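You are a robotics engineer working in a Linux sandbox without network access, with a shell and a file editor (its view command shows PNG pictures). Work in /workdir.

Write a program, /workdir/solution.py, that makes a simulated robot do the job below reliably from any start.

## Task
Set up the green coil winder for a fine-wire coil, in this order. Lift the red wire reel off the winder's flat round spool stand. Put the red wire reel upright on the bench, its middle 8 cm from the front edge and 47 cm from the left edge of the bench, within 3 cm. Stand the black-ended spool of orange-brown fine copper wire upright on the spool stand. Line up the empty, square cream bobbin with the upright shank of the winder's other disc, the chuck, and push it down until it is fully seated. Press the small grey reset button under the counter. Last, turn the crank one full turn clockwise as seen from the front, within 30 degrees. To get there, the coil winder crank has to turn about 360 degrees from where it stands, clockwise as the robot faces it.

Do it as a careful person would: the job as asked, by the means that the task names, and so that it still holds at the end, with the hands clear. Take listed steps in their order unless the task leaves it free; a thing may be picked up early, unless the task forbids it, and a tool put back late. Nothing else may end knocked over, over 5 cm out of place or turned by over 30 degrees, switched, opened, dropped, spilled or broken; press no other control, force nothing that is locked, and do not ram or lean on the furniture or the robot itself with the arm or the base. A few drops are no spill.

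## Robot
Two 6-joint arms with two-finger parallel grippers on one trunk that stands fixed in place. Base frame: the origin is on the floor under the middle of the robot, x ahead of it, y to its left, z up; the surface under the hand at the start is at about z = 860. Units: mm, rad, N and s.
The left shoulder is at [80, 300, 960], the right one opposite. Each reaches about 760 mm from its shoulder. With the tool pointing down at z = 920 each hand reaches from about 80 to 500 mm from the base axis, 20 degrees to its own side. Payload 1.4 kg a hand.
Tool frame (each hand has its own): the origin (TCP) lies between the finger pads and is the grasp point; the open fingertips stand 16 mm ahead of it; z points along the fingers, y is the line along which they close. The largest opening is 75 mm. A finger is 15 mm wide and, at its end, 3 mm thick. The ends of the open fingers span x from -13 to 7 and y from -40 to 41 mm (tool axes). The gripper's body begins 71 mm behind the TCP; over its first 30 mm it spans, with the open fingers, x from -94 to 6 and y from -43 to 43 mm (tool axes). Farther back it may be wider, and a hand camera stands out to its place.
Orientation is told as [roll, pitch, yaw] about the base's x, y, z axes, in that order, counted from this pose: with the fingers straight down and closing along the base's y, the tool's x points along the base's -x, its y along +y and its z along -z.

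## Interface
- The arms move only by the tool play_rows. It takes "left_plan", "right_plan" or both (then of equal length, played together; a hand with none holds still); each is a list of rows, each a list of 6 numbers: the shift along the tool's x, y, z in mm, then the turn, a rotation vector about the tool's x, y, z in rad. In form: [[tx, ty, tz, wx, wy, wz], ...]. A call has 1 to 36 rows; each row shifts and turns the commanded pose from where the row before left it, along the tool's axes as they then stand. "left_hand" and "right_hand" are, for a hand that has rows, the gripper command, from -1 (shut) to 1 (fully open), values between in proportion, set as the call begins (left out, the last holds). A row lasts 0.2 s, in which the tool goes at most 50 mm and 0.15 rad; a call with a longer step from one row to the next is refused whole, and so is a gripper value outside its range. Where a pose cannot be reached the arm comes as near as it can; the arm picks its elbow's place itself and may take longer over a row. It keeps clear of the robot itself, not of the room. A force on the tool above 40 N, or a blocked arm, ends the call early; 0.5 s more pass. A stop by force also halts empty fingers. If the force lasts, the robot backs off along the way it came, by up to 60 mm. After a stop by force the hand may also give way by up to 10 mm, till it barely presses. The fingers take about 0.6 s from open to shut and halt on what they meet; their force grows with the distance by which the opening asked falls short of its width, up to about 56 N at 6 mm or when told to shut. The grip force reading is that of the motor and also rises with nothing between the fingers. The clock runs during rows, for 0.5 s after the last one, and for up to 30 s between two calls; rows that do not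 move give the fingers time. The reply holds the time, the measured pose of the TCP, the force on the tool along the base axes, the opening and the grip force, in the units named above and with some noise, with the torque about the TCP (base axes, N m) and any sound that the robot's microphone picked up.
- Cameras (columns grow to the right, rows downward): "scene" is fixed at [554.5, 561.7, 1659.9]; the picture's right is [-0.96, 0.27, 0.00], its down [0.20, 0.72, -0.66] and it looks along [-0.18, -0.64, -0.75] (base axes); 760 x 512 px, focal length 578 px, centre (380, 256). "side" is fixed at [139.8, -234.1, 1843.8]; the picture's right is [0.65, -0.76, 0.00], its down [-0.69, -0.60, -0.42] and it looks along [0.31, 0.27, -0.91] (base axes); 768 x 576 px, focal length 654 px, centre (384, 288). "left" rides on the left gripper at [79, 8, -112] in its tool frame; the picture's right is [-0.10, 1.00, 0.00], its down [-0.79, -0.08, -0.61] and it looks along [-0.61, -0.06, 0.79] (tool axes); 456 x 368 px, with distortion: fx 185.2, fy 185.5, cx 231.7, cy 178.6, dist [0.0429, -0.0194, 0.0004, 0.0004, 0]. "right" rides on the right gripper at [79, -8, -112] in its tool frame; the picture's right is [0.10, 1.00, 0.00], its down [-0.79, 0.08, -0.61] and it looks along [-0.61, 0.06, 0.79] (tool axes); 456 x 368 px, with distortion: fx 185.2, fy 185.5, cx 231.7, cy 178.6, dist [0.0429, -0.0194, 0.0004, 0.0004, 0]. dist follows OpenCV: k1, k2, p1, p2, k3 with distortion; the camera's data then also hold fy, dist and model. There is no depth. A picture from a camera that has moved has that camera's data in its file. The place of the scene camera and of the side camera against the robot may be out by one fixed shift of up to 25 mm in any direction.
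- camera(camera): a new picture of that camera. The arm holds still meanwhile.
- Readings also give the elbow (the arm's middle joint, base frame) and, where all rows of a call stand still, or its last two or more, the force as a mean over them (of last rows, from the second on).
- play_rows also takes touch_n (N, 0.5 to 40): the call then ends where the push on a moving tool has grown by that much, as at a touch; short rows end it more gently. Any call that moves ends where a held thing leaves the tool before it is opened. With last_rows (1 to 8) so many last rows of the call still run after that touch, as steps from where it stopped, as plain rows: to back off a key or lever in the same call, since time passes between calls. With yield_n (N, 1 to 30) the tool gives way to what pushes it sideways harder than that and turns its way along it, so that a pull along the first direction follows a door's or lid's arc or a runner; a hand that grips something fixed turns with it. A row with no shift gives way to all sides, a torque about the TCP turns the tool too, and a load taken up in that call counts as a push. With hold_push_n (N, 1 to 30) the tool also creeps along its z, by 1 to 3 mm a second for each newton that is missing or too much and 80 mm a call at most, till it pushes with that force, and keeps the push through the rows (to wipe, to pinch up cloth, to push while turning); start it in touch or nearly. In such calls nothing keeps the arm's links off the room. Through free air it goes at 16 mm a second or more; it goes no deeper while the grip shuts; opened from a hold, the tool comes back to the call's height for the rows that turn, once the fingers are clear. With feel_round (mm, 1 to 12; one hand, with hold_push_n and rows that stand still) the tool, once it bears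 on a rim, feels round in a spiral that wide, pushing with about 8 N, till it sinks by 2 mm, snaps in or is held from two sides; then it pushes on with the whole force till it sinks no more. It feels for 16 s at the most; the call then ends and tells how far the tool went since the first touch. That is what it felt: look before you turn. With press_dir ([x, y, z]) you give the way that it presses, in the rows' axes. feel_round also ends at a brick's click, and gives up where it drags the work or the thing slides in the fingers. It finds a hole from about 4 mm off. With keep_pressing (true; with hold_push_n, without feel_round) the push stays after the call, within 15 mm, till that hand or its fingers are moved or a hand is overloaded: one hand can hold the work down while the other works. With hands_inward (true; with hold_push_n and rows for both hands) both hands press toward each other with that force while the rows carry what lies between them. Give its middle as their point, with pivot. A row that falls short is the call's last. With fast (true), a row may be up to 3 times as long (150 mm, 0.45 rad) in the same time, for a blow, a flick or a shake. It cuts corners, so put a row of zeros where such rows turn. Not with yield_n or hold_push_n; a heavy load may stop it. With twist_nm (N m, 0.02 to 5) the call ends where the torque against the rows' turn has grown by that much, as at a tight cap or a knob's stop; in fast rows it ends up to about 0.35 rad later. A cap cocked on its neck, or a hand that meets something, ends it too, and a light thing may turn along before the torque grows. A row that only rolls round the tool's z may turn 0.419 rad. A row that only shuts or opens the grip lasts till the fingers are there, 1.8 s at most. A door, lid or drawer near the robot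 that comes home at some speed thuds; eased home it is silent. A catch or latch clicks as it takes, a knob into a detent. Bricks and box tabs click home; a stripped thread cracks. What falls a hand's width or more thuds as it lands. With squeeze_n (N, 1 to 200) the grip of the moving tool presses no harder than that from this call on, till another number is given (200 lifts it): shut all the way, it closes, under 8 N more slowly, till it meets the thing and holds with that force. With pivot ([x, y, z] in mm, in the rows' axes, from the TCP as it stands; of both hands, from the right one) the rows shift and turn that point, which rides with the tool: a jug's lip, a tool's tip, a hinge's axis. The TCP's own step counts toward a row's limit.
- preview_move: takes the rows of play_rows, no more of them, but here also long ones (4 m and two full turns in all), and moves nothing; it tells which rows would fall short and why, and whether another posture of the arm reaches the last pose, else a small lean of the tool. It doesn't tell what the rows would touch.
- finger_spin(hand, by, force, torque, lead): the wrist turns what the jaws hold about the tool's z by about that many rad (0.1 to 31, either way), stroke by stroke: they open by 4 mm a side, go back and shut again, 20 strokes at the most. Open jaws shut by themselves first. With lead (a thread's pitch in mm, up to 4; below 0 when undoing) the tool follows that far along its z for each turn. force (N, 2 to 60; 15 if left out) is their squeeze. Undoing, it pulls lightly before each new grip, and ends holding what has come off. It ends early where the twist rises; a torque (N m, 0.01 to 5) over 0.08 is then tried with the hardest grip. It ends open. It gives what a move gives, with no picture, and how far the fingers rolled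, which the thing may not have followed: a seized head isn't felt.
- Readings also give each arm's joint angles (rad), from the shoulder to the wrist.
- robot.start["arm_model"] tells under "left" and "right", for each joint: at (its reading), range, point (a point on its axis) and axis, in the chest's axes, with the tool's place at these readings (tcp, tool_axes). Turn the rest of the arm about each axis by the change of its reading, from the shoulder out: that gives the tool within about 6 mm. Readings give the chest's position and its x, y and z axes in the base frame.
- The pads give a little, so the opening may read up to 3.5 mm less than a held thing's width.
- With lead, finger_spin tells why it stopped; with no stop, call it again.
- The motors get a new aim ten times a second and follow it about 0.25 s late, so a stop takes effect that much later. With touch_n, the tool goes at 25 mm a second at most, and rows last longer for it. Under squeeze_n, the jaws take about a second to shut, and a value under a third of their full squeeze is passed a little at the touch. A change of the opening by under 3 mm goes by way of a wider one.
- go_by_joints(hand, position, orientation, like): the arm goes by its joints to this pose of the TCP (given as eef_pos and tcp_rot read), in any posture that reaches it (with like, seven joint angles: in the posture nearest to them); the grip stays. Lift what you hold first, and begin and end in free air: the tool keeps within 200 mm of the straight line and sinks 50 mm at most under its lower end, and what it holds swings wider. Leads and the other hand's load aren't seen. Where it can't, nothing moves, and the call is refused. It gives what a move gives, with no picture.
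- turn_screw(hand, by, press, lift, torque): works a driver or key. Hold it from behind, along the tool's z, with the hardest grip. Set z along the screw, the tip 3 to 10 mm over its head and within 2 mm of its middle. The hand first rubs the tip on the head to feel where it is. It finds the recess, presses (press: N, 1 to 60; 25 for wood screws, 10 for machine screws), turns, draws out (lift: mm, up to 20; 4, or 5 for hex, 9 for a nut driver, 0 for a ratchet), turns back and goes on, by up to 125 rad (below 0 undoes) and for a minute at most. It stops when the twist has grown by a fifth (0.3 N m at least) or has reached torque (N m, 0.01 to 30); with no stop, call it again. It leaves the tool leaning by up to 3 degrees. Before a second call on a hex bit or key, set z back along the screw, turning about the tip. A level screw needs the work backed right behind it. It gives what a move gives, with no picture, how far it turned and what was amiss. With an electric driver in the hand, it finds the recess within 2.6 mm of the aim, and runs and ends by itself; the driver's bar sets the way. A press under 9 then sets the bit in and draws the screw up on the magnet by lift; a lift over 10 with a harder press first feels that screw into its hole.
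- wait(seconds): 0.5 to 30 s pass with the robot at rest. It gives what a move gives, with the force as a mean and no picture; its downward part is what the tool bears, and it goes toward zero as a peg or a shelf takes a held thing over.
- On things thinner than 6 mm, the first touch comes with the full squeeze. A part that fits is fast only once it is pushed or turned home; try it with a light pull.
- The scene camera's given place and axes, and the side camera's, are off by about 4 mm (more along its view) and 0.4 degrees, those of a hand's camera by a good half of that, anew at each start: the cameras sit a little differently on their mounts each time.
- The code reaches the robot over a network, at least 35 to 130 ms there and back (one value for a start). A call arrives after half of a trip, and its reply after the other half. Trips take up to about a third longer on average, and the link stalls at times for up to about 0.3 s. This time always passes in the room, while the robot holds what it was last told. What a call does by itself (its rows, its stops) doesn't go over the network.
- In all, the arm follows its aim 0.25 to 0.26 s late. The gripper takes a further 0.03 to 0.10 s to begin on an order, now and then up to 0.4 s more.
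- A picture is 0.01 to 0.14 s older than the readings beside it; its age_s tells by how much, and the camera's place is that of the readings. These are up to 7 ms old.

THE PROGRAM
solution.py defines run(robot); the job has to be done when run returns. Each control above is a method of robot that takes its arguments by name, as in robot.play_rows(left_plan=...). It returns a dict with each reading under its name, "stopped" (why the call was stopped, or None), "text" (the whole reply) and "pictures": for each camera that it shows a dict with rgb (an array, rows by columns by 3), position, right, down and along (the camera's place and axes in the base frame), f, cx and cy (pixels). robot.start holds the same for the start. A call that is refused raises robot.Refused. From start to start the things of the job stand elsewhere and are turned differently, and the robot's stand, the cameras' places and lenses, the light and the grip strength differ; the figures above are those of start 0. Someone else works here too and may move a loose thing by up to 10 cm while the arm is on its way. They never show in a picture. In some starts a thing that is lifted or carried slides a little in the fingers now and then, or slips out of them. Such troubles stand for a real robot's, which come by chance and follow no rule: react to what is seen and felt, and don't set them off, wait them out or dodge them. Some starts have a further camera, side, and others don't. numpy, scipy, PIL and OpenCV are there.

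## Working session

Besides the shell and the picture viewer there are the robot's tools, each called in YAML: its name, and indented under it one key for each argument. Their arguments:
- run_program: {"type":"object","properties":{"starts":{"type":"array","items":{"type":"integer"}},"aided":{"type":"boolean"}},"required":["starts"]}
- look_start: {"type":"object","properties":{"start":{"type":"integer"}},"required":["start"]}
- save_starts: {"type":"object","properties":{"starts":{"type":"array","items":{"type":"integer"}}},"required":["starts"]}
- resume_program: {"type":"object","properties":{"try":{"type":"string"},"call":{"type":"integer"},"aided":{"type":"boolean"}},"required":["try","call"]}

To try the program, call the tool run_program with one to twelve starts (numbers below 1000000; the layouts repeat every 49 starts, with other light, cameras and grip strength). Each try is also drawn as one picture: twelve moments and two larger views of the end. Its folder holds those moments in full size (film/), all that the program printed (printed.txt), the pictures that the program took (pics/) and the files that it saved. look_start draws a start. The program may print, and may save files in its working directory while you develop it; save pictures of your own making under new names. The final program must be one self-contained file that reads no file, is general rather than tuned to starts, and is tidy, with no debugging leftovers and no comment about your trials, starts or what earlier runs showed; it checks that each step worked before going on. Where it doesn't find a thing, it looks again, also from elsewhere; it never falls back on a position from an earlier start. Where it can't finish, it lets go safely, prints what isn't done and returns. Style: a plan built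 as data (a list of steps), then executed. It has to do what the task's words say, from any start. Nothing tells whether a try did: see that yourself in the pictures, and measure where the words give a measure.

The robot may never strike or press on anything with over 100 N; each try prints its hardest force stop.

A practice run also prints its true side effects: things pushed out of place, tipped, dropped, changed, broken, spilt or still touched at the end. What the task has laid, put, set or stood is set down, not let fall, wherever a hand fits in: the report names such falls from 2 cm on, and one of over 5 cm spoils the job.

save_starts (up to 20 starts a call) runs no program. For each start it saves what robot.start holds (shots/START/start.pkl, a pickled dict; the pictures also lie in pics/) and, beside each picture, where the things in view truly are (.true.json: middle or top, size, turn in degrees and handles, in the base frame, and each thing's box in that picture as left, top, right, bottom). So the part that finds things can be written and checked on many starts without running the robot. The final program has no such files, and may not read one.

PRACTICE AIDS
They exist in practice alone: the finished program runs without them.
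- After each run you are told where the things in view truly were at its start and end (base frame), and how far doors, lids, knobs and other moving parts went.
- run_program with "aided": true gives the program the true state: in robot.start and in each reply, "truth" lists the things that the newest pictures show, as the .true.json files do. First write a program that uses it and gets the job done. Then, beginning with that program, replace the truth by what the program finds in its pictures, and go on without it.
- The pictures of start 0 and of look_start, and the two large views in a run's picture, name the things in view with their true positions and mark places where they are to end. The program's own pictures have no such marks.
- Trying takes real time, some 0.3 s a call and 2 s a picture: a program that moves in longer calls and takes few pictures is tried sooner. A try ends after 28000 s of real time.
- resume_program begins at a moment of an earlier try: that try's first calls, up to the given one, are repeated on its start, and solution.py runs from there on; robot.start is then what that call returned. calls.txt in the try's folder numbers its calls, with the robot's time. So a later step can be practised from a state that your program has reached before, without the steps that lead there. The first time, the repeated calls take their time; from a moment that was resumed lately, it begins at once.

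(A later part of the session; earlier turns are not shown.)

```bash
cd /workdir && wc -l src/* && cat build.py
```

```text
  182 src/a_geom.py
  121 src/b_shapes.py
  204 src/c_vision.py
   97 src/d_finding.py
   99 src/e_linkage.py
  167 src/f_arm.py
  253 src/g_room.py
  346 src/h_hands.py
   44 src/i_plan.py
 1513 total
import glob,sys
s=''.join(open(f).read() for f in sorted(glob.glob('/workdir/src/*.py')))
for f in sys.argv[1:]: s+='\n\n'+open(f).read()
open('/workdir/solution.py','w').write(s); compile(s,'solution.py','exec'); print(len(s.splitlines()),'lines')
```

```bash
cd /workdir && cat src/a_geom.py src/b_shapes.py src/c_vision.py
```

```text
import contextlib
import functools
import itertools
from dataclasses import dataclass, field
from typing import Callable

import cv2
import numpy as np
from scipy.spatial.transform import Rotation

UP = np.array([0.0, 0.0, 1.0])
DOWN = np.diag([-1.0, 1.0, -1.0])


class Trouble(Exception):
    """Something did not go as it should."""


# ---------------------------------------------------------------- geometry

def unit(v):
    v = np.asarray(v, float)
    return v / np.maximum(np.linalg.norm(v, axis=-1, keepdims=True), 1e-9)


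def dot(a, b):
    return (a * b).sum(-1)


def times(matrix, vector):
    return (matrix @ np.asarray(vector, float)[..., None])[..., 0]


def turn(vector):
    return Rotation.from_rotvec(np.reshape(vector, (-1, 3))).as_matrix().reshape(np.shape(vector) + (3,))


def turn_of(matrix):
    return Rotation.from_matrix(matrix.reshape(-1, 3, 3)).as_rotvec().reshape(matrix.shape[:-1])


def nearest_rotation(matrix):
    u, _, v = np.linalg.svd(matrix)
    return u @ v


class Pose:
    """A place and a turn, or an array of them; poses chain with @ and carry points when called."""

    def __init__(self, p=(0, 0, 0), R=np.eye(3)):
        shape = np.broadcast_shapes(np.shape(p), np.shape(R)[:-1])
        self.p, self.R = np.broadcast_to(np.asarray(p, float), shape), np.broadcast_to(R, shape + (3,))

    def __matmul__(self, other):
        return Pose(self.p + times(self.R, other.p), self.R @ other.R)

    def __call__(self, points):
        origin = self.p if self.p.ndim == 1 else self.p[..., None, :]
        return np.asarray(points, float) @ self.R.swapaxes(-1, -2) + origin

    def __getitem__(self, index):
        return Pose(self.p[index], self.R[index])

    @property
    def inv(self):
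        back = self.R.swapaxes(-1, -2)
        return Pose(-times(back, self.p), back)

    def moved(self, shift, spin=(0, 0, 0)):
        """Shifted, and turned about its own origin, along the outer axes."""
        return Pose(self.p + shift, turn(spin) @ self.R)

    def nudged(self, move):
        return self.moved(move[..., :3], move[..., 3:])

    def gap(self, other):
        """The shift and turn that lead from this pose to the other."""
        return np.concatenate([other.p - self.p, turn_of(other.R @ self.R.swapaxes(-1, -2))], -1)

    @property
    def yaw(self):
        return np.degrees(np.arctan2(self.R[1, 0] - self.R[0, 1], self.R[0, 0] + self.R[1, 1]))

    @property
    def lean(self):
        return np.degrees(np.arccos(np.clip(self.R[2, 2], -1, 1)))


def standing(p, yaw=0.0):
    return Pose(p, turn(np.multiply.outer(np.radians(yaw), UP)))


def aimed(p, heading, tilt, bank=0.0):
    """Tool poses: the fingers tilted forward from straight down, toward a heading (degrees)."""
    values = np.stack(np.broadcast_arrays(*np.moveaxis(p, -1, 0), heading, bank, -np.asarray(tilt)), -1)
    R = Rotation.from_euler("ZXY", values[..., 3:].reshape(-1, 3), degrees=True).as_matrix() @ DOWN
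    return Pose(values[..., :3], R.reshape(values.shape[:-1] + (3, 3)))


def aim_of(pose):
    """The place, heading, tilt and bank of a tool pose, as one vector."""
    heading, bank, pitch = Rotation.from_matrix(pose.R @ DOWN).as_euler("ZXY", degrees=True)
    return np.r_[pose.p, heading, -pitch, bank]


def posed(aims):
    return aimed(aims[..., :3], aims[..., 3], aims[..., 4], aims[..., 5])


class Block:
    """A box between two corners. Its paint names the colour that it shows."""

    def __init__(self, low, high, paint=None):
        self.mid, self.half = np.add(low, high) / 2, np.abs(np.subtract(high, low)) / 2
        self.paint = paint

    def distance(self, points):
        d = np.abs(points - self.mid) - self.half
        return np.linalg.norm(np.maximum(d, 0), axis=-1) + np.minimum(d.max(-1), 0)

    def hit(self, eye, rays):
        rays = np.where(np.abs(rays) < 1e-9, 1e-9, rays)
        a, b = (self.mid - self.half - eye) / rays, (self.mid + self.half - eye) / rays
        enter, leave = np.minimum(a, b).max(-1), np.maximum(a, b).min(-1)
        return np.where((enter < leave) & (enter > 0), enter, np.inf)

    def edges(self, eye, step):
        axes = np.eye(3)
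        for k in range(3):
            i, j = (k + 1) % 3, (k + 2) % 3
            along = spaced(self.half[k], step)[:, None] * axes[k]
            for a, b in itertools.product((-1, 1), repeat=2):
                at = self.mid + a * self.half[i] * axes[i] + b * self.half[j] * axes[j]
                if a * (eye - at)[i] > 0 or b * (eye - at)[j] > 0:
                    yield at + along, np.tile(axes[k], (len(along), 1))


class Drum:
    """A cylinder from its foot along one of the axes."""

    def __init__(self, foot, radius, length, paint=None, axis=2):
        self.axis = np.eye(3)[axis]
        self.across = np.delete(np.eye(3), axis, 0)
        self.mid = np.add(foot, self.axis * length / 2)
        self.radius, self.half, self.paint = radius, abs(length) / 2, paint

    def distance(self, points):
        q = points - self.mid
        a = np.linalg.norm(q @ self.across.T, axis=-1) - self.radius
        b = np.abs(q @ self.axis) - self.half
        return np.hypot(np.maximum(a, 0), np.maximum(b, 0)) + np.minimum(np.maximum(a, b), 0)

    def hit(self, eye, rays):
        o, d = self.across @ (eye - self.mid), rays @ self.across.T
        a, b = np.maximum((d * d).sum(-1), 1e-12), d @ o
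        root = np.sqrt(np.maximum(b * b - a * (o @ o - self.radius ** 2), 0))
        rise, level = rays @ self.axis, (eye - self.mid) @ self.axis
        rise = np.where(np.abs(rise) < 1e-9, 1e-9, rise)
        low, high = (-self.half - level) / rise, (self.half - level) / rise
        enter = np.maximum((-b - root) / a, np.minimum(low, high))
        leave = np.minimum((-b + root) / a, np.maximum(low, high))
        return np.where((enter < leave) & (enter > 0), enter, np.inf)

    def edges(self, eye, step):
        angle = spaced(np.pi, step / self.radius)
        out = np.c_[np.cos(angle), np.sin(angle)] @ self.across
        for end in (-1, 1):
            rim = self.mid + end * self.half * self.axis + self.radius * out
            seen = (((eye - rim) * out).sum(-1) > 0) | (end * (eye - rim) @ self.axis > 0)
            yield rim[seen], np.cross(self.axis, out)[seen]
        o = self.across @ (eye - self.mid)
        if np.linalg.norm(o) > self.radius:
            along = spaced(self.half, step)[:, None] * self.axis
            for side in (-1, 1):
                a = np.arctan2(o[1], o[0]) + side * np.arccos(self.radius / np.linalg.norm(o))
                at = self.mid + self.radius * np.array([np.cos(a), np.sin(a)]) @ self.across
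                yield at + along, np.tile(self.axis, (len(along), 1))


def spaced(half, step):
    count = int(2 * half / step)
    return (np.arange(count) + 0.5 - count / 2) * 2 * half / max(count, 1)


class Shape:
    """A thing made of blocks and drums, in its own frame."""

    def __init__(self, *parts):
        self.parts = parts
        self.hues = np.array([HUES.get(part.paint, 0) for part in parts] + [0])

    def distance(self, points):
        return np.min([part.distance(points) for part in self.parts], axis=0)

    def hit(self, eye, rays):
        """How far each ray goes, and the part that it meets (-1 for none)."""
        far = np.array([part.hit(eye, rays) for part in self.parts])
        return far.min(0), np.where(np.isfinite(far.min(0)), far.argmin(0), -1)

    def outline(self, eye, pixel):
        """Visible edge points, their tangents, and the step in hue across each."""
        step = max(3 * pixel * np.linalg.norm(eye - self.parts[0].mid), 1.5)
        found = [edge for part in self.parts for edge in part.edges(eye, step)]
        points, tangents = (np.concatenate(x) for x in zip(*found))
        rays = unit(points - eye)
        across = 0.3 * pixel * unit(np.cross(rays, tangents))
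        depth = np.linalg.norm(points - eye, axis=1)
        apart = np.diff(np.floor(np.cumsum(np.linalg.norm(np.cross(rays, tangents), axis=1))), prepend=0) > 0
        seen = apart & (self.hit(eye, rays)[0] > depth - 0.3)
        (_, before), (_, after) = self.hit(eye, rays - across), self.hit(eye, rays + across)
        hue = np.sign(self.hues[after] - self.hues[before])
        return points[seen], tangents[seen], hue[seen]


# ---------------------------------------------------------------- the things
# The winder's frame has its origin on the bench under the chuck, x away from
# the robot and z up. A loose thing's origin is the middle of its underside.

HUES = {"green": 1, "red": -1, "orange": -1}
CHUCK = np.array([0.0, 0.0, 127.0])
STAND = np.array([20.0, -135.0, 124.0])
BUTTON = np.array([-86.0, 5.0, 38.0])
CRANK_AXLE = np.array([-130.0, -120.0, 75.0])
CRANK_HANDLE = np.array([0.0, 0.0, -50.0])

CRANK = Shape(Drum((31, 0, -50), 9.8, -52.5, axis=0), Drum((33.5, 0, -8), 3.9, -38))
CHUCK_BARS = Shape(*[Block((s * 28, -15.3, 127), (s * 30.6, 15.3, 134)) for s in (-1, 1)],
                   *[Block((-15.3, s * 28, 127), (15.3, s * 30.6, 134)) for s in (-1, 1)])
WINDER = Shape(
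    Block((-79, -189.5, 6.5), (80.3, 69.3, 119.5), "green"),
    Block((-80.2, -189.8, 6.2), (-79.8, 70, 120.3)),
    Block((-80.3, -185.9, 8), (-80.2, 66.3, 116.3), "green"),
    Block((-80.8, -27.3, 60.3), (-80, 38, 91.4)),
    Block((-86, -3, 33), (-80, 13, 43)),
    Drum((0, 0, 121.2), 42, 5.8),
    Drum((0, 0, 127), 7.3, 15),
    *CHUCK_BARS.parts,
    Drum((20, -135, 121), 47.4, 3),
    *[Drum((20 + a * 33.3, -135 + b * 33.3, 124), 2.1, 16) for a in (-1, 1) for b in (-1, 1)],
    Drum((71, -70, 120), 2.8, 30),
    Drum((-80, -120, 75), 8.6, -22.6, axis=0),
)


def crank_at(angle):
    """The crank's pose, so many degrees clockwise from hanging down."""
    return Pose(CRANK_AXLE, turn(np.multiply.outer(np.radians(angle), [1, 0, 0])))


@dataclass(eq=False)
class Thing:
    """A loose thing: two flanges with a core between them, gripped at some depth under its top."""

    name: str
    shape: Shape
    paint: str
    width: float
    height: float
    depth: float
    weight: float
    square: bool = False


def wound(name, paint, flange, wire, height, depth, weight):
    shape = Shape(Drum((0, 0, 2.5), wire, height - 5, paint),
                  Drum((0, 0, 0), flange, 2.5), Drum((0, 0, height), flange, -2.5))
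    return Thing(name, shape, paint, 2 * flange, height, depth, weight)


REEL = wound("red wire reel", "red", 29.7, 25, 35, 12, 2.0)
SPOOL = wound("fine wire spool", "orange", 31.8, 26.8, 50, 15, 4.0)
BOBBIN = Thing("bobbin", Shape(Block((-13, -13, 2.8), (13, 13, 42.2), "cream"),
                               Block((-25, -25, 0), (25, 25, 2.8), "cream"),
                               Block((-25, -25, 42.2), (25, 25, 45), "cream"),
                               Block((-9, -9, -0.05), (9, 9, 45.05))), "cream", 50, 45, 12, 0.2, square=True)
THINGS = (REEL, SPOOL, BOBBIN)


def finger(width, side):
    """The corners of one finger in the tool's frame."""
    corners = np.array([(7, 0, 16), (-9, 0, 15), (7, 3, 15), (-14, 0, 0), (7, 8, -10),
                        (-42, 0, -36), (7, 22, -55), (7, 24, -70), (7, 0, -70), (-42, 0, -70)], float)
    return (corners + [0, width / 2, 0]) * [1, side, 1]


class Wire:
    """An outline given as chains of corners, for what is always seen from one place."""

    hues = np.zeros(1)

    def __init__(self, *chains):
        pieces = [(np.array(a), np.subtract(b, a)) for chain in chains for a, b in zip(chain, chain[1:])]
        runs = [(a + d / 2 + spaced(np.linalg.norm(d) / 2, 1.5)[:, None] * unit(d), unit(d)) for a, d in pieces]
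        self.points = np.concatenate([points for points, _ in runs])
        self.tangents = np.concatenate([np.tile(d, (len(points), 1)) for points, d in runs])

    def outline(self, eye, pixel):
        return self.points, self.tangents, np.zeros(len(self.points))


FINGER_EDGE = [(6.5, 22.9, -50), (6.5, 16.9, -35), (6.5, 10.3, -20), (6.5, 6.3, -8), (6.5, 1.9, 15.5),
               (-2.3, 0, 15), (-19, 0, 0), (-26.5, 0, -14), (-35.5, 0, -26)]
OPEN_FINGERS = Wire(*[[(x, side * (37.5 + y), z) for x, y, z in FINGER_EDGE] for side in (-1, 1)])


# ---------------------------------------------------------------- pictures

class View:
    """A picture with its camera's pose, and the images that edges are sought in."""

    def __init__(self, picture):
        self.rgb = np.asarray(picture["rgb"], np.float32)
        axes = np.array([picture["right"], picture["down"], picture["along"]], float).T
        self.pose = Pose(picture["position"], nearest_rotation(axes))
        self.focal = np.array([picture["f"], picture.get("fy", picture["f"])])
        self.centre = np.array([picture["cx"], picture["cy"]]) - 0.5
        self.lens = np.array(picture.get("dist", np.zeros(5)), float)
        self.free = np.ones(self.rgb.shape[:2], np.float32)
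        soft = cv2.GaussianBlur(self.rgb, (0, 0), 0.7)
        light = cv2.GaussianBlur(self.rgb.mean(2), (0, 0), 3.0) + 15
        hue = soft @ np.array([-0.62, 1.0, -0.38], np.float32)
        self.soft, self.hue = soft, hue / (soft.mean(2) + 15)
        self.hue_slope = np.dstack(slopes(cv2.GaussianBlur(hue, (0, 0), 0.8))) / light[..., None]
        yellow = cv2.GaussianBlur(soft @ np.array([0.5, 0.5, -1.0], np.float32), (0, 0), 0.7)
        gx, gy = slopes(np.dstack([soft / 3 ** 0.5, 2 * yellow]).astype(np.float32))
        self.tensor = np.dstack([(gx * gx - gy * gy).sum(2), 2 * (gx * gy).sum(2)]) / light[..., None] ** 2

    def project(self, points):
        """Pixels of points in space; those out of the lens's field land far outside."""
        c = self.pose.inv(points)
        xy = c[..., :2] / np.maximum(c[..., 2:], 1e-3)
        x, y = xy[..., 0], xy[..., 1]
        r2 = np.minimum(x * x + y * y, 3.0)
        k1, k2, p1, p2 = self.lens[:4]
        skew = np.stack([2 * p1 * x * y + p2 * (r2 + 2 * x * x), p1 * (r2 + 2 * y * y) + 2 * p2 * x * y], -1)
        return np.clip((xy * (1 + k1 * r2 + k2 * r2 * r2)[..., None] + skew) * self.focal + self.centre, -9e3, 9e3)

    def rays(self, pixels):
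        xy = (np.asarray(pixels, float).reshape(-1, 1, 2) - self.centre) / self.focal
        xy = cv2.undistortPoints(xy, np.eye(3), self.lens).reshape(-1, 2)
        return unit(np.c_[xy, np.ones(len(xy))]) @ self.pose.R.T

    def on_level(self, pixels, level):
        rays = self.rays(pixels)
        return self.pose.p + rays * ((level - self.pose.p[2]) / rays[:, 2:])

    def hide_gripper(self, tool, width):
        """Mark the pixels that the camera's own gripper covers."""
        body = [(x, y, z) for x in (7, -94) for y in (-64, 64) for z in (-66, -118)]
        for corners in (finger(width, -1), finger(width, 1), body):
            pixels = self.project(tool(corners))
            if corners is body:
                pixels = np.r_[pixels, pixels + [0, 400]]
            cv2.fillConvexPoly(self.free, cv2.convexHull(np.round(pixels).astype(np.int32)), 0)
        self.free = cv2.erode(self.free, np.ones((7, 7)))

    def shows(self, paint):
        """How surely each pixel has this paint, from 0 to 1."""
        red, green, blue = np.log(self.soft + 4).transpose(2, 0, 1)
        warm, yellow = red - green, green - blue
        bright = green - np.median(green[self.free > 0])
        margins = {"green": [(-0.1 - warm) / 0.08, (yellow + 0.1) / 0.1, (0.35 - yellow) / 0.1],
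                   "red": [(warm - 0.35) / 0.25, (0.4 - yellow) / 0.15],
                   "orange": [(warm - 0.3) / 0.15, (yellow - 0.4) / 0.25, (yellow - warm + 0.1) / 0.25],
                   "cream": [(0.15 - np.abs(warm)) / 0.05, yellow / 0.05, (0.35 - yellow) / 0.1, bright / 0.5]}
        return np.clip(np.min(margins[paint], axis=0), 0, 1) * self.free

    def edge_strength(self, pixels, normals, hue):
        """How clear the expected edge is at each pixel; about 1 for a good one."""
        nx, ny = normals[..., 0], normals[..., 1]
        tensor, slope = sample(self.tensor, pixels), sample(self.hue_slope, pixels)
        plain = np.sqrt(np.maximum(tensor[..., 0] * (nx * nx - ny * ny) + tensor[..., 1] * 2 * nx * ny, 0)) / 0.08
        across, along = slope[..., 0] * nx + slope[..., 1] * ny, slope[..., 0] * ny - slope[..., 1] * nx
        coloured = np.maximum(hue * across - 0.7 * np.abs(along), 0) / 0.03
        return plain * np.where(hue == 0, 1, np.minimum(2 * coloured, 1))


def slopes(image):
    return cv2.Scharr(image, -1, 1, 0) / 32, cv2.Scharr(image, -1, 0, 1) / 32


def sample(image, pixels):
    """The image at these pixels, interpolated; zero outside."""
    flat = np.asarray(pixels, np.float32).reshape(-1, 2)
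    padded = np.resize(flat, (len(flat) // 1024 + 1, 1024, 2))
    values = cv2.remap(image, padded, None, cv2.INTER_LINEAR).reshape((-1,) + image.shape[2:])
    return values[:len(flat)].reshape(np.shape(pixels)[:-1] + image.shape[2:])


def visible_edges(view, shape, pose, others=()):
    """Edge points of a shape that the view should show: points, tangents, hue steps."""
    points, tangents, hue = shape.outline(pose.inv(view.pose.p), 1 / view.focal[0])
    points, tangents = pose(points), tangents @ pose.R.T
    seen = sample(view.free, view.project(points)) > 0.99
    sight = points - view.pose.p
    for other, place in others:
        seen &= other.hit(place.inv(view.pose.p), unit(sight) @ place.R)[0] > np.linalg.norm(sight, axis=1) - 1
    return points[seen], tangents[seen], hue[seen]


def pixels_and_normals(view, points, tangents):
    pixels = view.project(points)
    along = unit(view.project(points + 0.5 * tangents) - pixels)
    return pixels, np.stack([-along[..., 1], along[..., 0]], -1)


@dataclass
class Fit:
    pose: Pose
    support: float = 0.0
    count: int = 0
    information: np.ndarray = field(default_factory=lambda: np.zeros((6, 6)))

    @property
    def merit(self):
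        return self.support * np.sqrt(self.count)


def fit(views, shape, pose, slack, reaches, pivot=None, others=(), start=None):
    """Move a shape till its edges lie on those in the views.

    slack is the covariance of the shift (mm) and turn (rad, about the pivot) that is to be
    expected; reaches are the search ranges in pixels, from coarse to fine.
    """
    pivot = pose.p if pivot is None else pivot
    stiffness, result = np.linalg.inv(slack), Fit(pose)
    move = Pose(pivot).gap((start or pose) @ pose.inv @ Pose(pivot))

    def placed():
        return Pose(pivot).moved(move[:3], move[3:]) @ Pose(-pivot) @ pose

    for reach in reaches:
        now, rows, gaps, weights = placed(), [], [], []
        offsets = np.arange(-reach - 0.5, reach + 0.6, 0.5)
        for view in views:
            points, tangents, hue = visible_edges(view, shape, now, others)
            if reach > 3:
                keep = (hue != 0) | (not shape.hues.any())
                points, tangents, hue = points[keep], tangents[keep], hue[keep]
            pixels, normals = pixels_and_normals(view, points, tangents)
            line = pixels[:, None] + offsets[:, None] * normals[:, None]
            strength = view.edge_strength(line, normals[:, None], hue[:, None]) * (sample(view.free, line) > 0.99)
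            low, mid, high = strength[:, :-2], strength[:, 1:-1], strength[:, 2:]
            clear = np.tanh(mid) * ((mid >= low) & (mid > high) & (mid > 0.3))
            best = np.argmax(clear * np.exp(-(offsets[1:-1] / reach) ** 2), axis=1)
            low, mid, high, clear = (x[np.arange(len(best)), best] for x in (low, mid, high, clear))
            gaps.append(offsets[best + 1] + 0.25 * np.clip((high - low) / np.maximum(2 * mid - low - high, 1e-6), -1, 1))
            weights.append(clear)
            pull = np.stack([((view.project(points + d) - pixels) * normals).sum(1) for d in np.eye(3)], 1)
            rows.append(np.c_[pull, np.cross(points - pivot - move[:3], pull)])
        rows, gaps, weights = np.concatenate(rows), np.concatenate(gaps), np.concatenate(weights)
        if len(rows) < 8:
            return Fit(pose)
        step = np.zeros(6)
        for scale in np.geomspace(reach, max(reach / 4, 0.6), 5):
            weight = weights / (1 + ((gaps - rows @ step) / scale) ** 2) ** 2 / max(reach / 2, 1) ** 2
            information = (rows.T * weight) @ rows
            step = np.linalg.solve(information + stiffness, rows.T @ (weight * gaps) - stiffness @ move)
        move += step
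        matched = weights * (np.abs(gaps - rows @ step) < 1.0)
        result = Fit(placed(), matched.mean(), int((matched > 0).sum()), information)
    return result


def guesses(view, shape, pose, slack, pivot=None, others=(), count=4):
    """Poses within the slack at which the shape's outline roughly lies on edges."""
    pivot = pose.p if pivot is None else pivot
    points, tangents, hue = visible_edges(view, shape, pose, others)
    keep = np.flatnonzero((hue != 0) | (not shape.hues.any()))
    if len(keep) < 8:
        return [pose]
    keep = keep[::len(keep) // 150 + 1]
    points, hue, (_, normals) = points[keep], hue[keep], pixels_and_normals(view, points[keep], tangents[keep])
    if shape.hues.any():
        marked = np.clip(view.hue * shape.hues.sum().clip(-1, 1) / 0.15, 0, 1)
        edges, wanted = np.dstack(slopes(marked)), normals * (hue * shape.hues.sum().clip(-1, 1))[:, None]
    else:
        edges = view.tensor / (np.linalg.norm(view.tensor, axis=2, keepdims=True) + 0.004)
        wanted = np.c_[normals[:, 0] ** 2 - normals[:, 1] ** 2, 2 * normals[:, 0] * normals[:, 1]]
    edges = edges * view.free[..., None]
    dice, root = np.random.default_rng(0), np.linalg.cholesky(slack)
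    draws = dice.normal(size=(1500, 6)) * 1.2
    for blur, jitter in ((6, 0.35), (4, 0.2), (2.5, 0.1), (1.5, 0.0)):
        moves = draws @ root.T
        moved = (points - pivot) @ Rotation.from_rotvec(moves[:, 3:]).as_matrix().transpose(0, 2, 1)
        met = sample(cv2.GaussianBlur(edges, (0, 0), blur), view.project(moved + pivot + moves[:, None, :3]))
        score = (met * wanted).sum(2).mean(1)
        order = np.argsort(0.004 * score.max() * (draws ** 2).sum(1) - score)
        draws = (draws[order[:50]] + jitter * dice.normal(size=(20, 50, 6))).reshape(-1, 6)
    return [Pose(pivot).moved(m[:3], m[3:]) @ Pose(-pivot) @ pose for m in moves[order[:5 * count:5]]]


def locate(view, shape, pose, slack, pivot=None, others=()):
    """The best fit of a shape that may be far from where it is expected."""

    def best(starts, reaches):
        fits = [fit([view], shape, pose, slack, reaches, pivot, others, start) for start in starts]
        return max(fits, key=lambda f: f.merit)

    rough = best([pose] + guesses(view, shape, pose, slack, pivot, others), (5, 3, 2)).pose
    sight = 0.03 * (rough.p - view.pose.p)
    return best([rough.moved(shift) for shift in (0, sight, -sight, 2.5 * UP, -2.5 * UP)], (2, 1.5, 1.5))


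def spread(shift, spin):
    """A covariance from the expected shifts (mm) and turns (degrees) along each axis."""
    return np.diag(np.r_[np.broadcast_to(shift, 3), np.radians(np.broadcast_to(spin, 3))] ** 2)
```

```bash
cd /workdir && cat src/d_finding.py src/e_linkage.py src/f_arm.py
```

```text
# ---------------------------------------------------------------- finding things

def level_grid(low, high, step, level):
    x, y = np.meshgrid(np.arange(low[0], high[0], step), np.arange(low[1], high[1], step), indexing="ij")
    return np.stack([x, y, np.full_like(x, level)], -1).astype(float)


def patches(view, paint, size, grid, count):
    """The points of a level grid at which the clearest patches of a paint and size are seen."""
    step = grid[1, 0, 0] - grid[0, 0, 0]
    marked = sample(view.shows(paint), view.project(grid))
    blob = cv2.GaussianBlur(marked, (0, 0), size / step / 4) - cv2.GaussianBlur(marked, (0, 0), size / step / 1.5)
    peaks = (blob > 0.03) & (blob == cv2.dilate(blob, np.ones((int(size / step / 2) | 1,) * 2)))
    return grid[peaks][np.argsort(-blob[peaks])[:count]]


def find_winder(view, level):
    """The winder's pose in the view's own frame, tried on the largest green patches within reach."""
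    middle, fits = WINDER.parts[0].mid, [Fit(Pose())]
    mask = cv2.morphologyEx((view.shows("green") > 0.7).astype(np.uint8), cv2.MORPH_OPEN, np.ones((5, 5)))
    outlines = cv2.findContours(mask, cv2.RETR_EXTERNAL, cv2.CHAIN_APPROX_SIMPLE)[0]
    for outline in sorted(outlines, key=cv2.contourArea, reverse=True)[:3]:
        m = cv2.moments(cv2.convexHull(outline))
        spot = view.on_level([m["m10"] / m["m00"], m["m01"] / m["m00"]], level + middle[2])[0]
        if np.linalg.norm(spot[:2]) < 1200:
            fits.append(locate(view, WINDER, Pose(spot - middle), spread((25, 25, 15), (0.4, 0.4, 4))))
    return max(fits, key=lambda f: f.merit)


def likeness(view, thing, found, others=()):
    """How well the picture shows the thing at a fitted pose, in outline and in paint; about 0.5 when clearly."""
    middle = found.pose(UP * thing.height / 2)
    span = np.linspace(-0.8, 0.8, 36) * thing.width
    pixels = view.project(middle + (np.stack(np.meshgrid(span, span), -1).reshape(-1, 2) @ view.pose.R.T[:2]))
    pixels = pixels[sample(view.free, pixels) > 0.99]
    if len(pixels) < 200:
        return 0.0
    rays = view.rays(pixels)
    far, part = thing.shape.hit(found.pose.inv(view.pose.p), rays @ found.pose.R)
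    painted = np.array([p.paint == thing.paint for p in thing.shape.parts] + [False])[part]
    for other, place in others:
        painted &= other.hit(place.inv(view.pose.p), rays @ place.R)[0] > far
    if min(painted.sum(), (part < 0).sum(), (part > 0).sum()) < 30:
        return 0.0
    shown = sample(view.shows(thing.paint), pixels)
    contrast = max(shown[painted].mean() - shown[part < 0].mean(), 0)
    if thing.paint != "cream":
        contrast *= 1 - np.median(sample(view.shows("cream"), pixels[part > 0]))
    return found.support * np.sqrt(contrast)


def search(view, thing, level, low, high, others=()):
    """The likeliest place of a thing that stands on this level: its likeness and its pose."""
    rise = thing.height * (0.8 if thing.square else 0.3)
    best = (0.0, None)
    for spot in patches(view, thing.paint, thing.width, level_grid(low, high, 4, level + rise), 3):
        slack = spread((14, 14, 2), (1.5, 1.5, 20 if thing.square else 0.1))
        for yaw in (0, 45) if thing.square else (0,):
            found = locate(view, thing.shape, standing(spot - rise * UP, yaw), slack, others=others)
            best = max(best, (likeness(view, thing, found, others), found.pose), key=lambda x: x[0])
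    return best


def edge_profile(view, axis, offsets, span):
    """For lines on the bench's plane, how much the colour changes across them along most of the span."""
    grid = np.zeros((len(offsets), len(span), 3))
    grid[..., axis], grid[..., 1 - axis] = offsets[:, None], span
    pixels = view.project(grid)
    seen = (sample(view.free, pixels) > 0.99) & (WINDER.hit(view.pose.p, unit(grid - view.pose.p))[1] < 0)
    colour = np.log(sample(view.soft, pixels) + 10)
    colour += 2 * (colour - colour.mean(2, keepdims=True))
    change = np.linalg.norm(cv2.filter2D(colour, -1, np.sign(np.arange(-8.0, 9))[:, None] / 8), axis=2)
    seen = cv2.erode(seen.astype(np.uint8), np.ones((17, 1))) > 0
    return np.array([np.quantile(row[ok], 0.35) if ok.sum() > 15 else np.nan for row, ok in zip(change, seen)])


def bench_edge(views, axis, offsets, span):
    """Where the bench ends along an axis: the first line on the way out that most views show."""
    profiles = np.ma.masked_invalid([edge_profile(view, axis, offsets, span) for view in views])
    change = np.ma.median(profiles, axis=0).filled(0)
    if change.max() < 0.25:
        raise Trouble("an edge of the bench is not to be seen")
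    first = np.argmax(change >= 0.25)
    return offsets[first + np.argmax(change[first:first + 9])]


def turned_to(view, shape, placed, angles, others=()):
    """The angle, from these on, at which a part that turns fits best; None if it doesn't show."""
    axis = unit(placed(0).gap(placed(1))[3:])
    slack = spread(1.2, 0.2 + 6 * np.abs(axis))
    fits = [fit([view], shape, placed(angle), slack, (5, 3, 2), others=others) for angle in angles]
    angle, best = max(zip(angles, fits), key=lambda pair: pair[1].merit)
    if best.merit < 3.1:
        return None
    return angle + np.degrees(placed(angle).gap(best.pose)[3:] @ axis)


# ---------------------------------------------------------------- the arms

class Linkage:
    """One arm's geometry: a turn about the vertical, three parallel hinges, a swivel and a roll."""

    def __init__(self, start, hand):
        model, used = start["arm_model"][hand], [0, 1, 3, 4, 5, 6]
        chest = Pose(start["chest position"], np.transpose(start["chest axes"]))
        tool = chest @ Pose(model["tcp"], nearest_rotation(np.transpose(model["tool_axes"])))
        points, axes = chest(model["point"])[used], (np.array(model["axis"]) @ chest.R.T)[used]
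        wrist = points[5] + axes[5] * dot(points[4] - points[5], axes[5])
        self.wrist = tool.inv(wrist)
        self.foot = np.r_[points[0, :2], points[1, 2]]
        self.lengths = np.linalg.norm(np.diff([self.foot, *points[1:4], wrist], axis=0), axis=1)
        angles, _, own_axes, _ = self.posture(tool)
        ends = (np.array(model["range"])[used].T - np.array(model["at"])[used]) * np.sign(dot(axes, own_axes))
        self.low, self.high = angles + ends.min(0), angles + ends.max(0)

    def posture(self, tool):
        """Joint angles, points on the axes, the axes, and the reach to spare, for any number of tool poses."""
        offset, upper, fore, link = self.lengths
        wrist, fingers = tool.p + tool.R @ self.wrist, tool.R[..., 2]
        out = unit((wrist - self.foot) * [1, 1, 0])
        side = np.cross(UP, out)
        swivel = unit(np.cross(fingers, side))
        last = np.cross(side, swivel)
        shoulder, hinge = self.foot + offset * out, wrist - link * last
        span = np.linalg.norm(hinge - shoulder, axis=-1)
        rise = np.arctan2((hinge - shoulder)[..., 2], dot(hinge - shoulder, out))
        first = rise + np.arccos(np.clip((span ** 2 + upper ** 2 - fore ** 2) / (2 * span * upper), -1, 1))
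        second = rise - np.arccos(np.clip((span ** 2 + fore ** 2 - upper ** 2) / (2 * span * fore), -1, 1))
        elbow = shoulder + upper * (np.cos(first)[..., None] * out + np.sin(first)[..., None] * UP)
        angles = np.stack([np.arctan2(out[..., 1], out[..., 0]), -first, first - second,
                           second - np.arctan2(last[..., 2], dot(last, out)),
                           np.arcsin(np.clip(dot(fingers, side), -1, 1)),
                           np.arctan2(dot(swivel, tool.R[..., 1]), -dot(swivel, tool.R[..., 0]))], -1)
        points = np.stack([self.foot + 0 * out, shoulder, elbow, hinge, wrist, wrist], -2)
        axes = np.stack([UP + 0 * out, side, side, side, swivel, fingers], -2)
        return angles, points, axes, upper + fore - span

    def room(self, tool):
        """How far the poses are from the arm's limits, in mm of reach or half degrees of a joint."""
        angles, _, _, spare = self.posture(tool)
        return np.minimum(spare, 2 * np.degrees(np.minimum(angles - self.low, self.high - angles).min(-1)))

    def state(self, tool):
        """The joint angles, the Jacobian and the torques of the arm's own weight (N m)."""
        angles, points, axes, _ = self.posture(tool)
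        middles = (points[..., 1:, :] + np.concatenate([points[..., 2:, :], tool.p[..., None, :]], -2)) / 2
        weights = np.triu(np.tile([13, 10, 4, 3.5, 6.5], (6, 1)), -1) / 1000
        torques = dot(np.cross(UP, weights @ middles - weights.sum(1)[:, None] * points), axes)
        jacobian = np.concatenate([np.cross(axes, tool.p[..., None, :] - points), axes], -1).swapaxes(-1, -2)
        return angles, jacobian, torques


class Calibration:
    """A Kalman filter for the gap between the pose that an arm reads and the one that it has.

    Its state holds joint offsets, sag under weight, a shift of the base, a shift and turn of the
    tool, and a local rest that fades as the joints move on.
    """

    SIZES = np.r_[np.radians([1.5, 2.5, 3, 3, 2.5, 3.5]), np.radians([0.01, 0.1, 0.3, 0.4, 1.0, 0.1]),
                  [12] * 3, [3] * 3, np.radians([0.4] * 3), [1.3] * 3, np.radians([0.3] * 3)]
    LOCAL = np.arange(len(SIZES)) >= 21

    def __init__(self, link, reading):
        self.link, self.angles = link, link.state(reading)[0]
        self.mean, self.covariance = np.zeros(len(self.SIZES)), np.eye(len(self.SIZES))
        self.learn(reading, np.linalg.inv(spread(14, 4)), np.zeros(6))

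    def terms(self, reading):
        """How each part of the state moves the tool, and how much of each is left at this reading."""
        angles, jacobian, torques = self.link.state(reading)
        outer = np.broadcast_to(np.eye(6), jacobian.shape)
        own = np.zeros(jacobian.shape)
        own[..., :3, :3] = own[..., 3:, 3:] = reading.R
        effect = np.concatenate([jacobian, jacobian * torques[..., None, :], outer[..., :3], own, outer], -1)
        left = np.exp(-np.linalg.norm(angles - self.angles, axis=-1) / 1.2 - 0.03)
        return effect * self.SIZES, np.where(self.LOCAL, left[..., None], 1.0)

    def gap(self, reading):
        effect, left = self.terms(reading)
        return times(effect, left * self.mean)

    def doubt(self, reading):
        """The covariance of that gap."""
        effect, left = self.terms(reading)
        return effect @ (self.covariance * np.outer(left, left) + np.diag(1 - left ** 2)) @ effect.T

    def learn(self, reading, information, pull):
        """Take in a measurement of the gap's error, in information form."""
        effect, left = self.terms(reading)
        prior = self.covariance * np.outer(left, left) + np.diag(1 - left ** 2)
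        self.covariance = np.linalg.inv(np.linalg.inv(prior) + effect.T @ information @ effect)
        self.mean = left * self.mean + self.covariance @ effect.T @ pull
        self.angles = self.link.state(reading)[0]


def length(move):
    """The size of a shift and turn, as far as it moves the hand's parts."""
    return np.maximum(np.linalg.norm(move[..., :3], axis=-1), 250 * np.linalg.norm(move[..., 3:], axis=-1))


class Arm:
    """An arm with its hand and camera, moved by the pose that its fingers truly have."""

    FRICTION = np.radians([0.18, 0.14, 0.52, 0.44, 0.3, 0.26])
    FRICTION_PER_LOAD = np.radians([0, 0.063, 0, 0, 0, 0])
    STIFFNESS = np.array([80, 80, 80, 40, 10, 10]) * 1000.0

    def __init__(self, robot, hand):
        self.robot, self.hand = robot, hand
        self.link = Linkage(robot.start, hand)
        self.take(robot.start)
        self.rest()
        self.calibration = Calibration(self.link, self.reading)
        self.mount = self.reading.inv @ View(robot.start["pictures"][hand]).pose
        self.base, self.fingers, self.finger_fits = Pose(), Pose(), []
        self.held = self.grip = self.span = None
        self.clicks = 0

    def take(self, reply):
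        turned = Rotation.from_euler("xyz", reply[f"{self.hand}_tcp_rot"]).as_matrix()
        self.reading = Pose(reply[f"{self.hand}_eef_pos"], turned @ DOWN)
        self.width = reply[f"{self.hand}_width"]

    def rest(self):
        """Note that the arm is commanded to just where it is."""
        self.command, self.lead, self.trim, self.push = self.reading, np.zeros(6), np.zeros(6), np.zeros(3)

    @property
    def pose(self):
        return self.base @ self.reading.nudged(self.calibration.gap(self.reading)) @ self.fingers

    def reading_for(self, pose):
        wanted = reading = self.base.inv @ pose @ self.fingers.inv
        for _ in range(2):
            reading = wanted.nudged(-self.calibration.gap(reading))
        return reading

    def room(self, pose):
        wanted = self.base.inv @ pose @ self.fingers.inv
        return self.link.room(wanted.nudged(-self.calibration.gap(wanted)))

    def doubt(self, pose):
        """How far the fingers may be from a pose that they are sent to (mm)."""
        return np.sqrt(np.trace(self.calibration.doubt(self.reading_for(pose))[:3, :3]))

    def play(self, commands, steps, **options):
        """Send the arm through these commanded poses, by at most so many mm a row to each."""
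        rows, last = [], self.command
        for command, step in zip(commands, steps):
            move = last.gap(command)
            count = int(length(move) / min(step, 36)) + 1
            for _ in range(count):
                rows.append((move.reshape(2, 3) @ last.R / count).ravel().tolist())
                last = last.nudged(move / count)
        for first in range(0, len(rows), 36):
            try:
                reply = self.robot.play_rows(**{f"{self.hand}_plan": rows[first:first + 36]}, **options)
            except self.robot.Refused as refusal:
                raise Trouble(f"a move of the {self.hand} arm was refused: {refusal}")
            self.take(reply)
            self.clicks += str(reply.get("heard")).count("click")
            for row in rows[first:first + 36]:
                self.command = self.command @ Pose(row[:3], turn(row[3:]))
            if reply["stopped"] or "out of reach" in reply["text"]:
                self.regain()
                raise Trouble(f"the {self.hand} arm was stopped: {reply['stopped'] or 'out of reach'}")

    def regain(self):
        """Rows count from the commanded pose, which a stop leaves unknown: command one close by anew."""
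        self.rest()
        for back in (3, 10, 25):
            pose = self.reading.moved(back * unit(self.link.foot - self.reading.p))
            with contextlib.suppress(self.robot.Refused):
                self.take(self.robot.go_by_joints(hand=self.hand, position=pose.p.tolist(),
                                                  orientation=Rotation.from_matrix(pose.R @ DOWN).as_euler("xyz").tolist()))
                self.command = pose
                return

    def command_for(self, reading):
        """The joints are soft: the command must lead by their friction and by the push that is wanted."""
        jacobian = self.link.state(reading)[1]
        return reading.nudged(self.trim + jacobian @ (self.lead + self.push @ jacobian[:3] / self.STIFFNESS))

    def follow(self, path, push=None):
        """Move along an array of poses, while the hand's push (N) changes to the one given."""
        aims = self.reading_for(path)
        if self.link.room(aims).min() < min(self.link.room(self.reading), 0) - 2:
            raise Trouble(f"the {self.hand} arm does not reach that far")
        aims = Pose(np.r_[[self.reading.p], aims.p], np.r_[[self.reading.R], aims.R])
        angles, _, torques = self.link.state(aims)
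        frictions = self.FRICTION + self.FRICTION_PER_LOAD * np.abs(torques)
        steps = length(aims[:-1].gap(aims[1:]))
        pushes = np.linspace(self.push, self.push if push is None else push, len(angles))
        commands = []
        for k in range(1, len(angles)):
            self.lead = np.clip(self.lead + 6 * (angles[k] - angles[k - 1]), -frictions[k], frictions[k])
            self.push, self.trim = pushes[k], self.trim * np.exp(-steps[k - 1] / 100)
            commands.append(self.command_for(aims[k]))
        self.play(commands + commands[-1:], [*(1.2 * steps + 4), 4])

    def slide(self, goal, step=10, start=None, push=None):
        """Move in a straight line, by so many mm a row."""
        start = start or self.pose
        move = start.gap(goal)
        count = int(length(move) / step) + 1
        self.follow(start.nudged(np.linspace(0, 1, count + 1)[1:, None] * move), push)

    def bear(self, push):
        """Change the hand's push without moving it."""
        self.slide(self.pose, push=push)

    def near(self, goal, within):
        miss = self.pose.gap(goal)
        return max(np.linalg.norm(miss[:3]), 90 * np.linalg.norm(miss[3:])) < within

    def settle(self, goal, within=2.5):
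        """In free air, take out what is left of the way to a pose."""
        for share in (0.0, 0.6, 0.6):
            if not self.near(goal, within):
                self.trim = self.trim + share * self.pose.gap(goal)
                self.slide(goal, 4)

    def weigh(self, goal):
        """Take the sag below a pose for load, and bear it."""
        rise = self.link.state(self.reading)[1][2]
        self.slide(goal, start=goal, push=self.push + UP * (goal.p - self.pose.p)[2] / (rise ** 2 / self.STIFFNESS).sum())

    def open_to(self, width, **options):
        self.play([self.command], [1], **{f"{self.hand}_hand": 2 * min(width, 75) / 75 - 1}, **options)

    def shut(self, force):
        """Shut the fingers. What turns between them as they close may seem to leave them, so they try twice."""
        try:
            self.open_to(0, squeeze_n=force)
        except Trouble:
            self.open_to(0, squeeze_n=force)

    def look(self, others=()):
        """A view from the hand's camera. Where it shows the winder, the arm learns where it is."""
        view = View(self.robot.camera(camera=self.hand)["pictures"][self.hand])
        self.reading, view.pose = view.pose @ self.mount.inv, self.mount
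        if self.width > 73.5 and len(self.finger_fits) < 5:
            self.finger_fits.append(locate(view, OPEN_FINGERS, Pose(), spread(2.5, 0.2), self.mount.p))
            best = sorted(self.finger_fits, key=lambda f: -f.support)[:3]
            self.fingers = Pose(np.median([f.pose.p for f in best], axis=0))
        view.hide_gripper(self.fingers, self.width)
        view.pose = self.pose @ self.fingers.inv @ self.mount
        if self.held:
            others = [*others, (self.held.shape, self.pose @ self.grip)]
        outer = np.kron(np.eye(2), self.base.R)
        slack = outer @ self.calibration.doubt(self.reading) @ outer.T * 2 + spread(1, 0.2)
        tool = self.pose @ self.fingers.inv
        found = locate(view, WINDER, Pose(), slack, tool.p, others)
        view.aligned = found.support > 0.3 and found.count > 50
        if view.aligned:
            pull = (found.information + np.linalg.inv(slack)) @ tool.gap(found.pose.inv @ tool)
            blunt = outer.T @ np.linalg.inv(5 * np.eye(6) + found.information @ spread(0.3, 0.05))
            self.calibration.learn(self.reading, blunt @ found.information @ outer, blunt @ pull)
            view.pose = self.pose @ self.fingers.inv @ self.mount
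        return view
```

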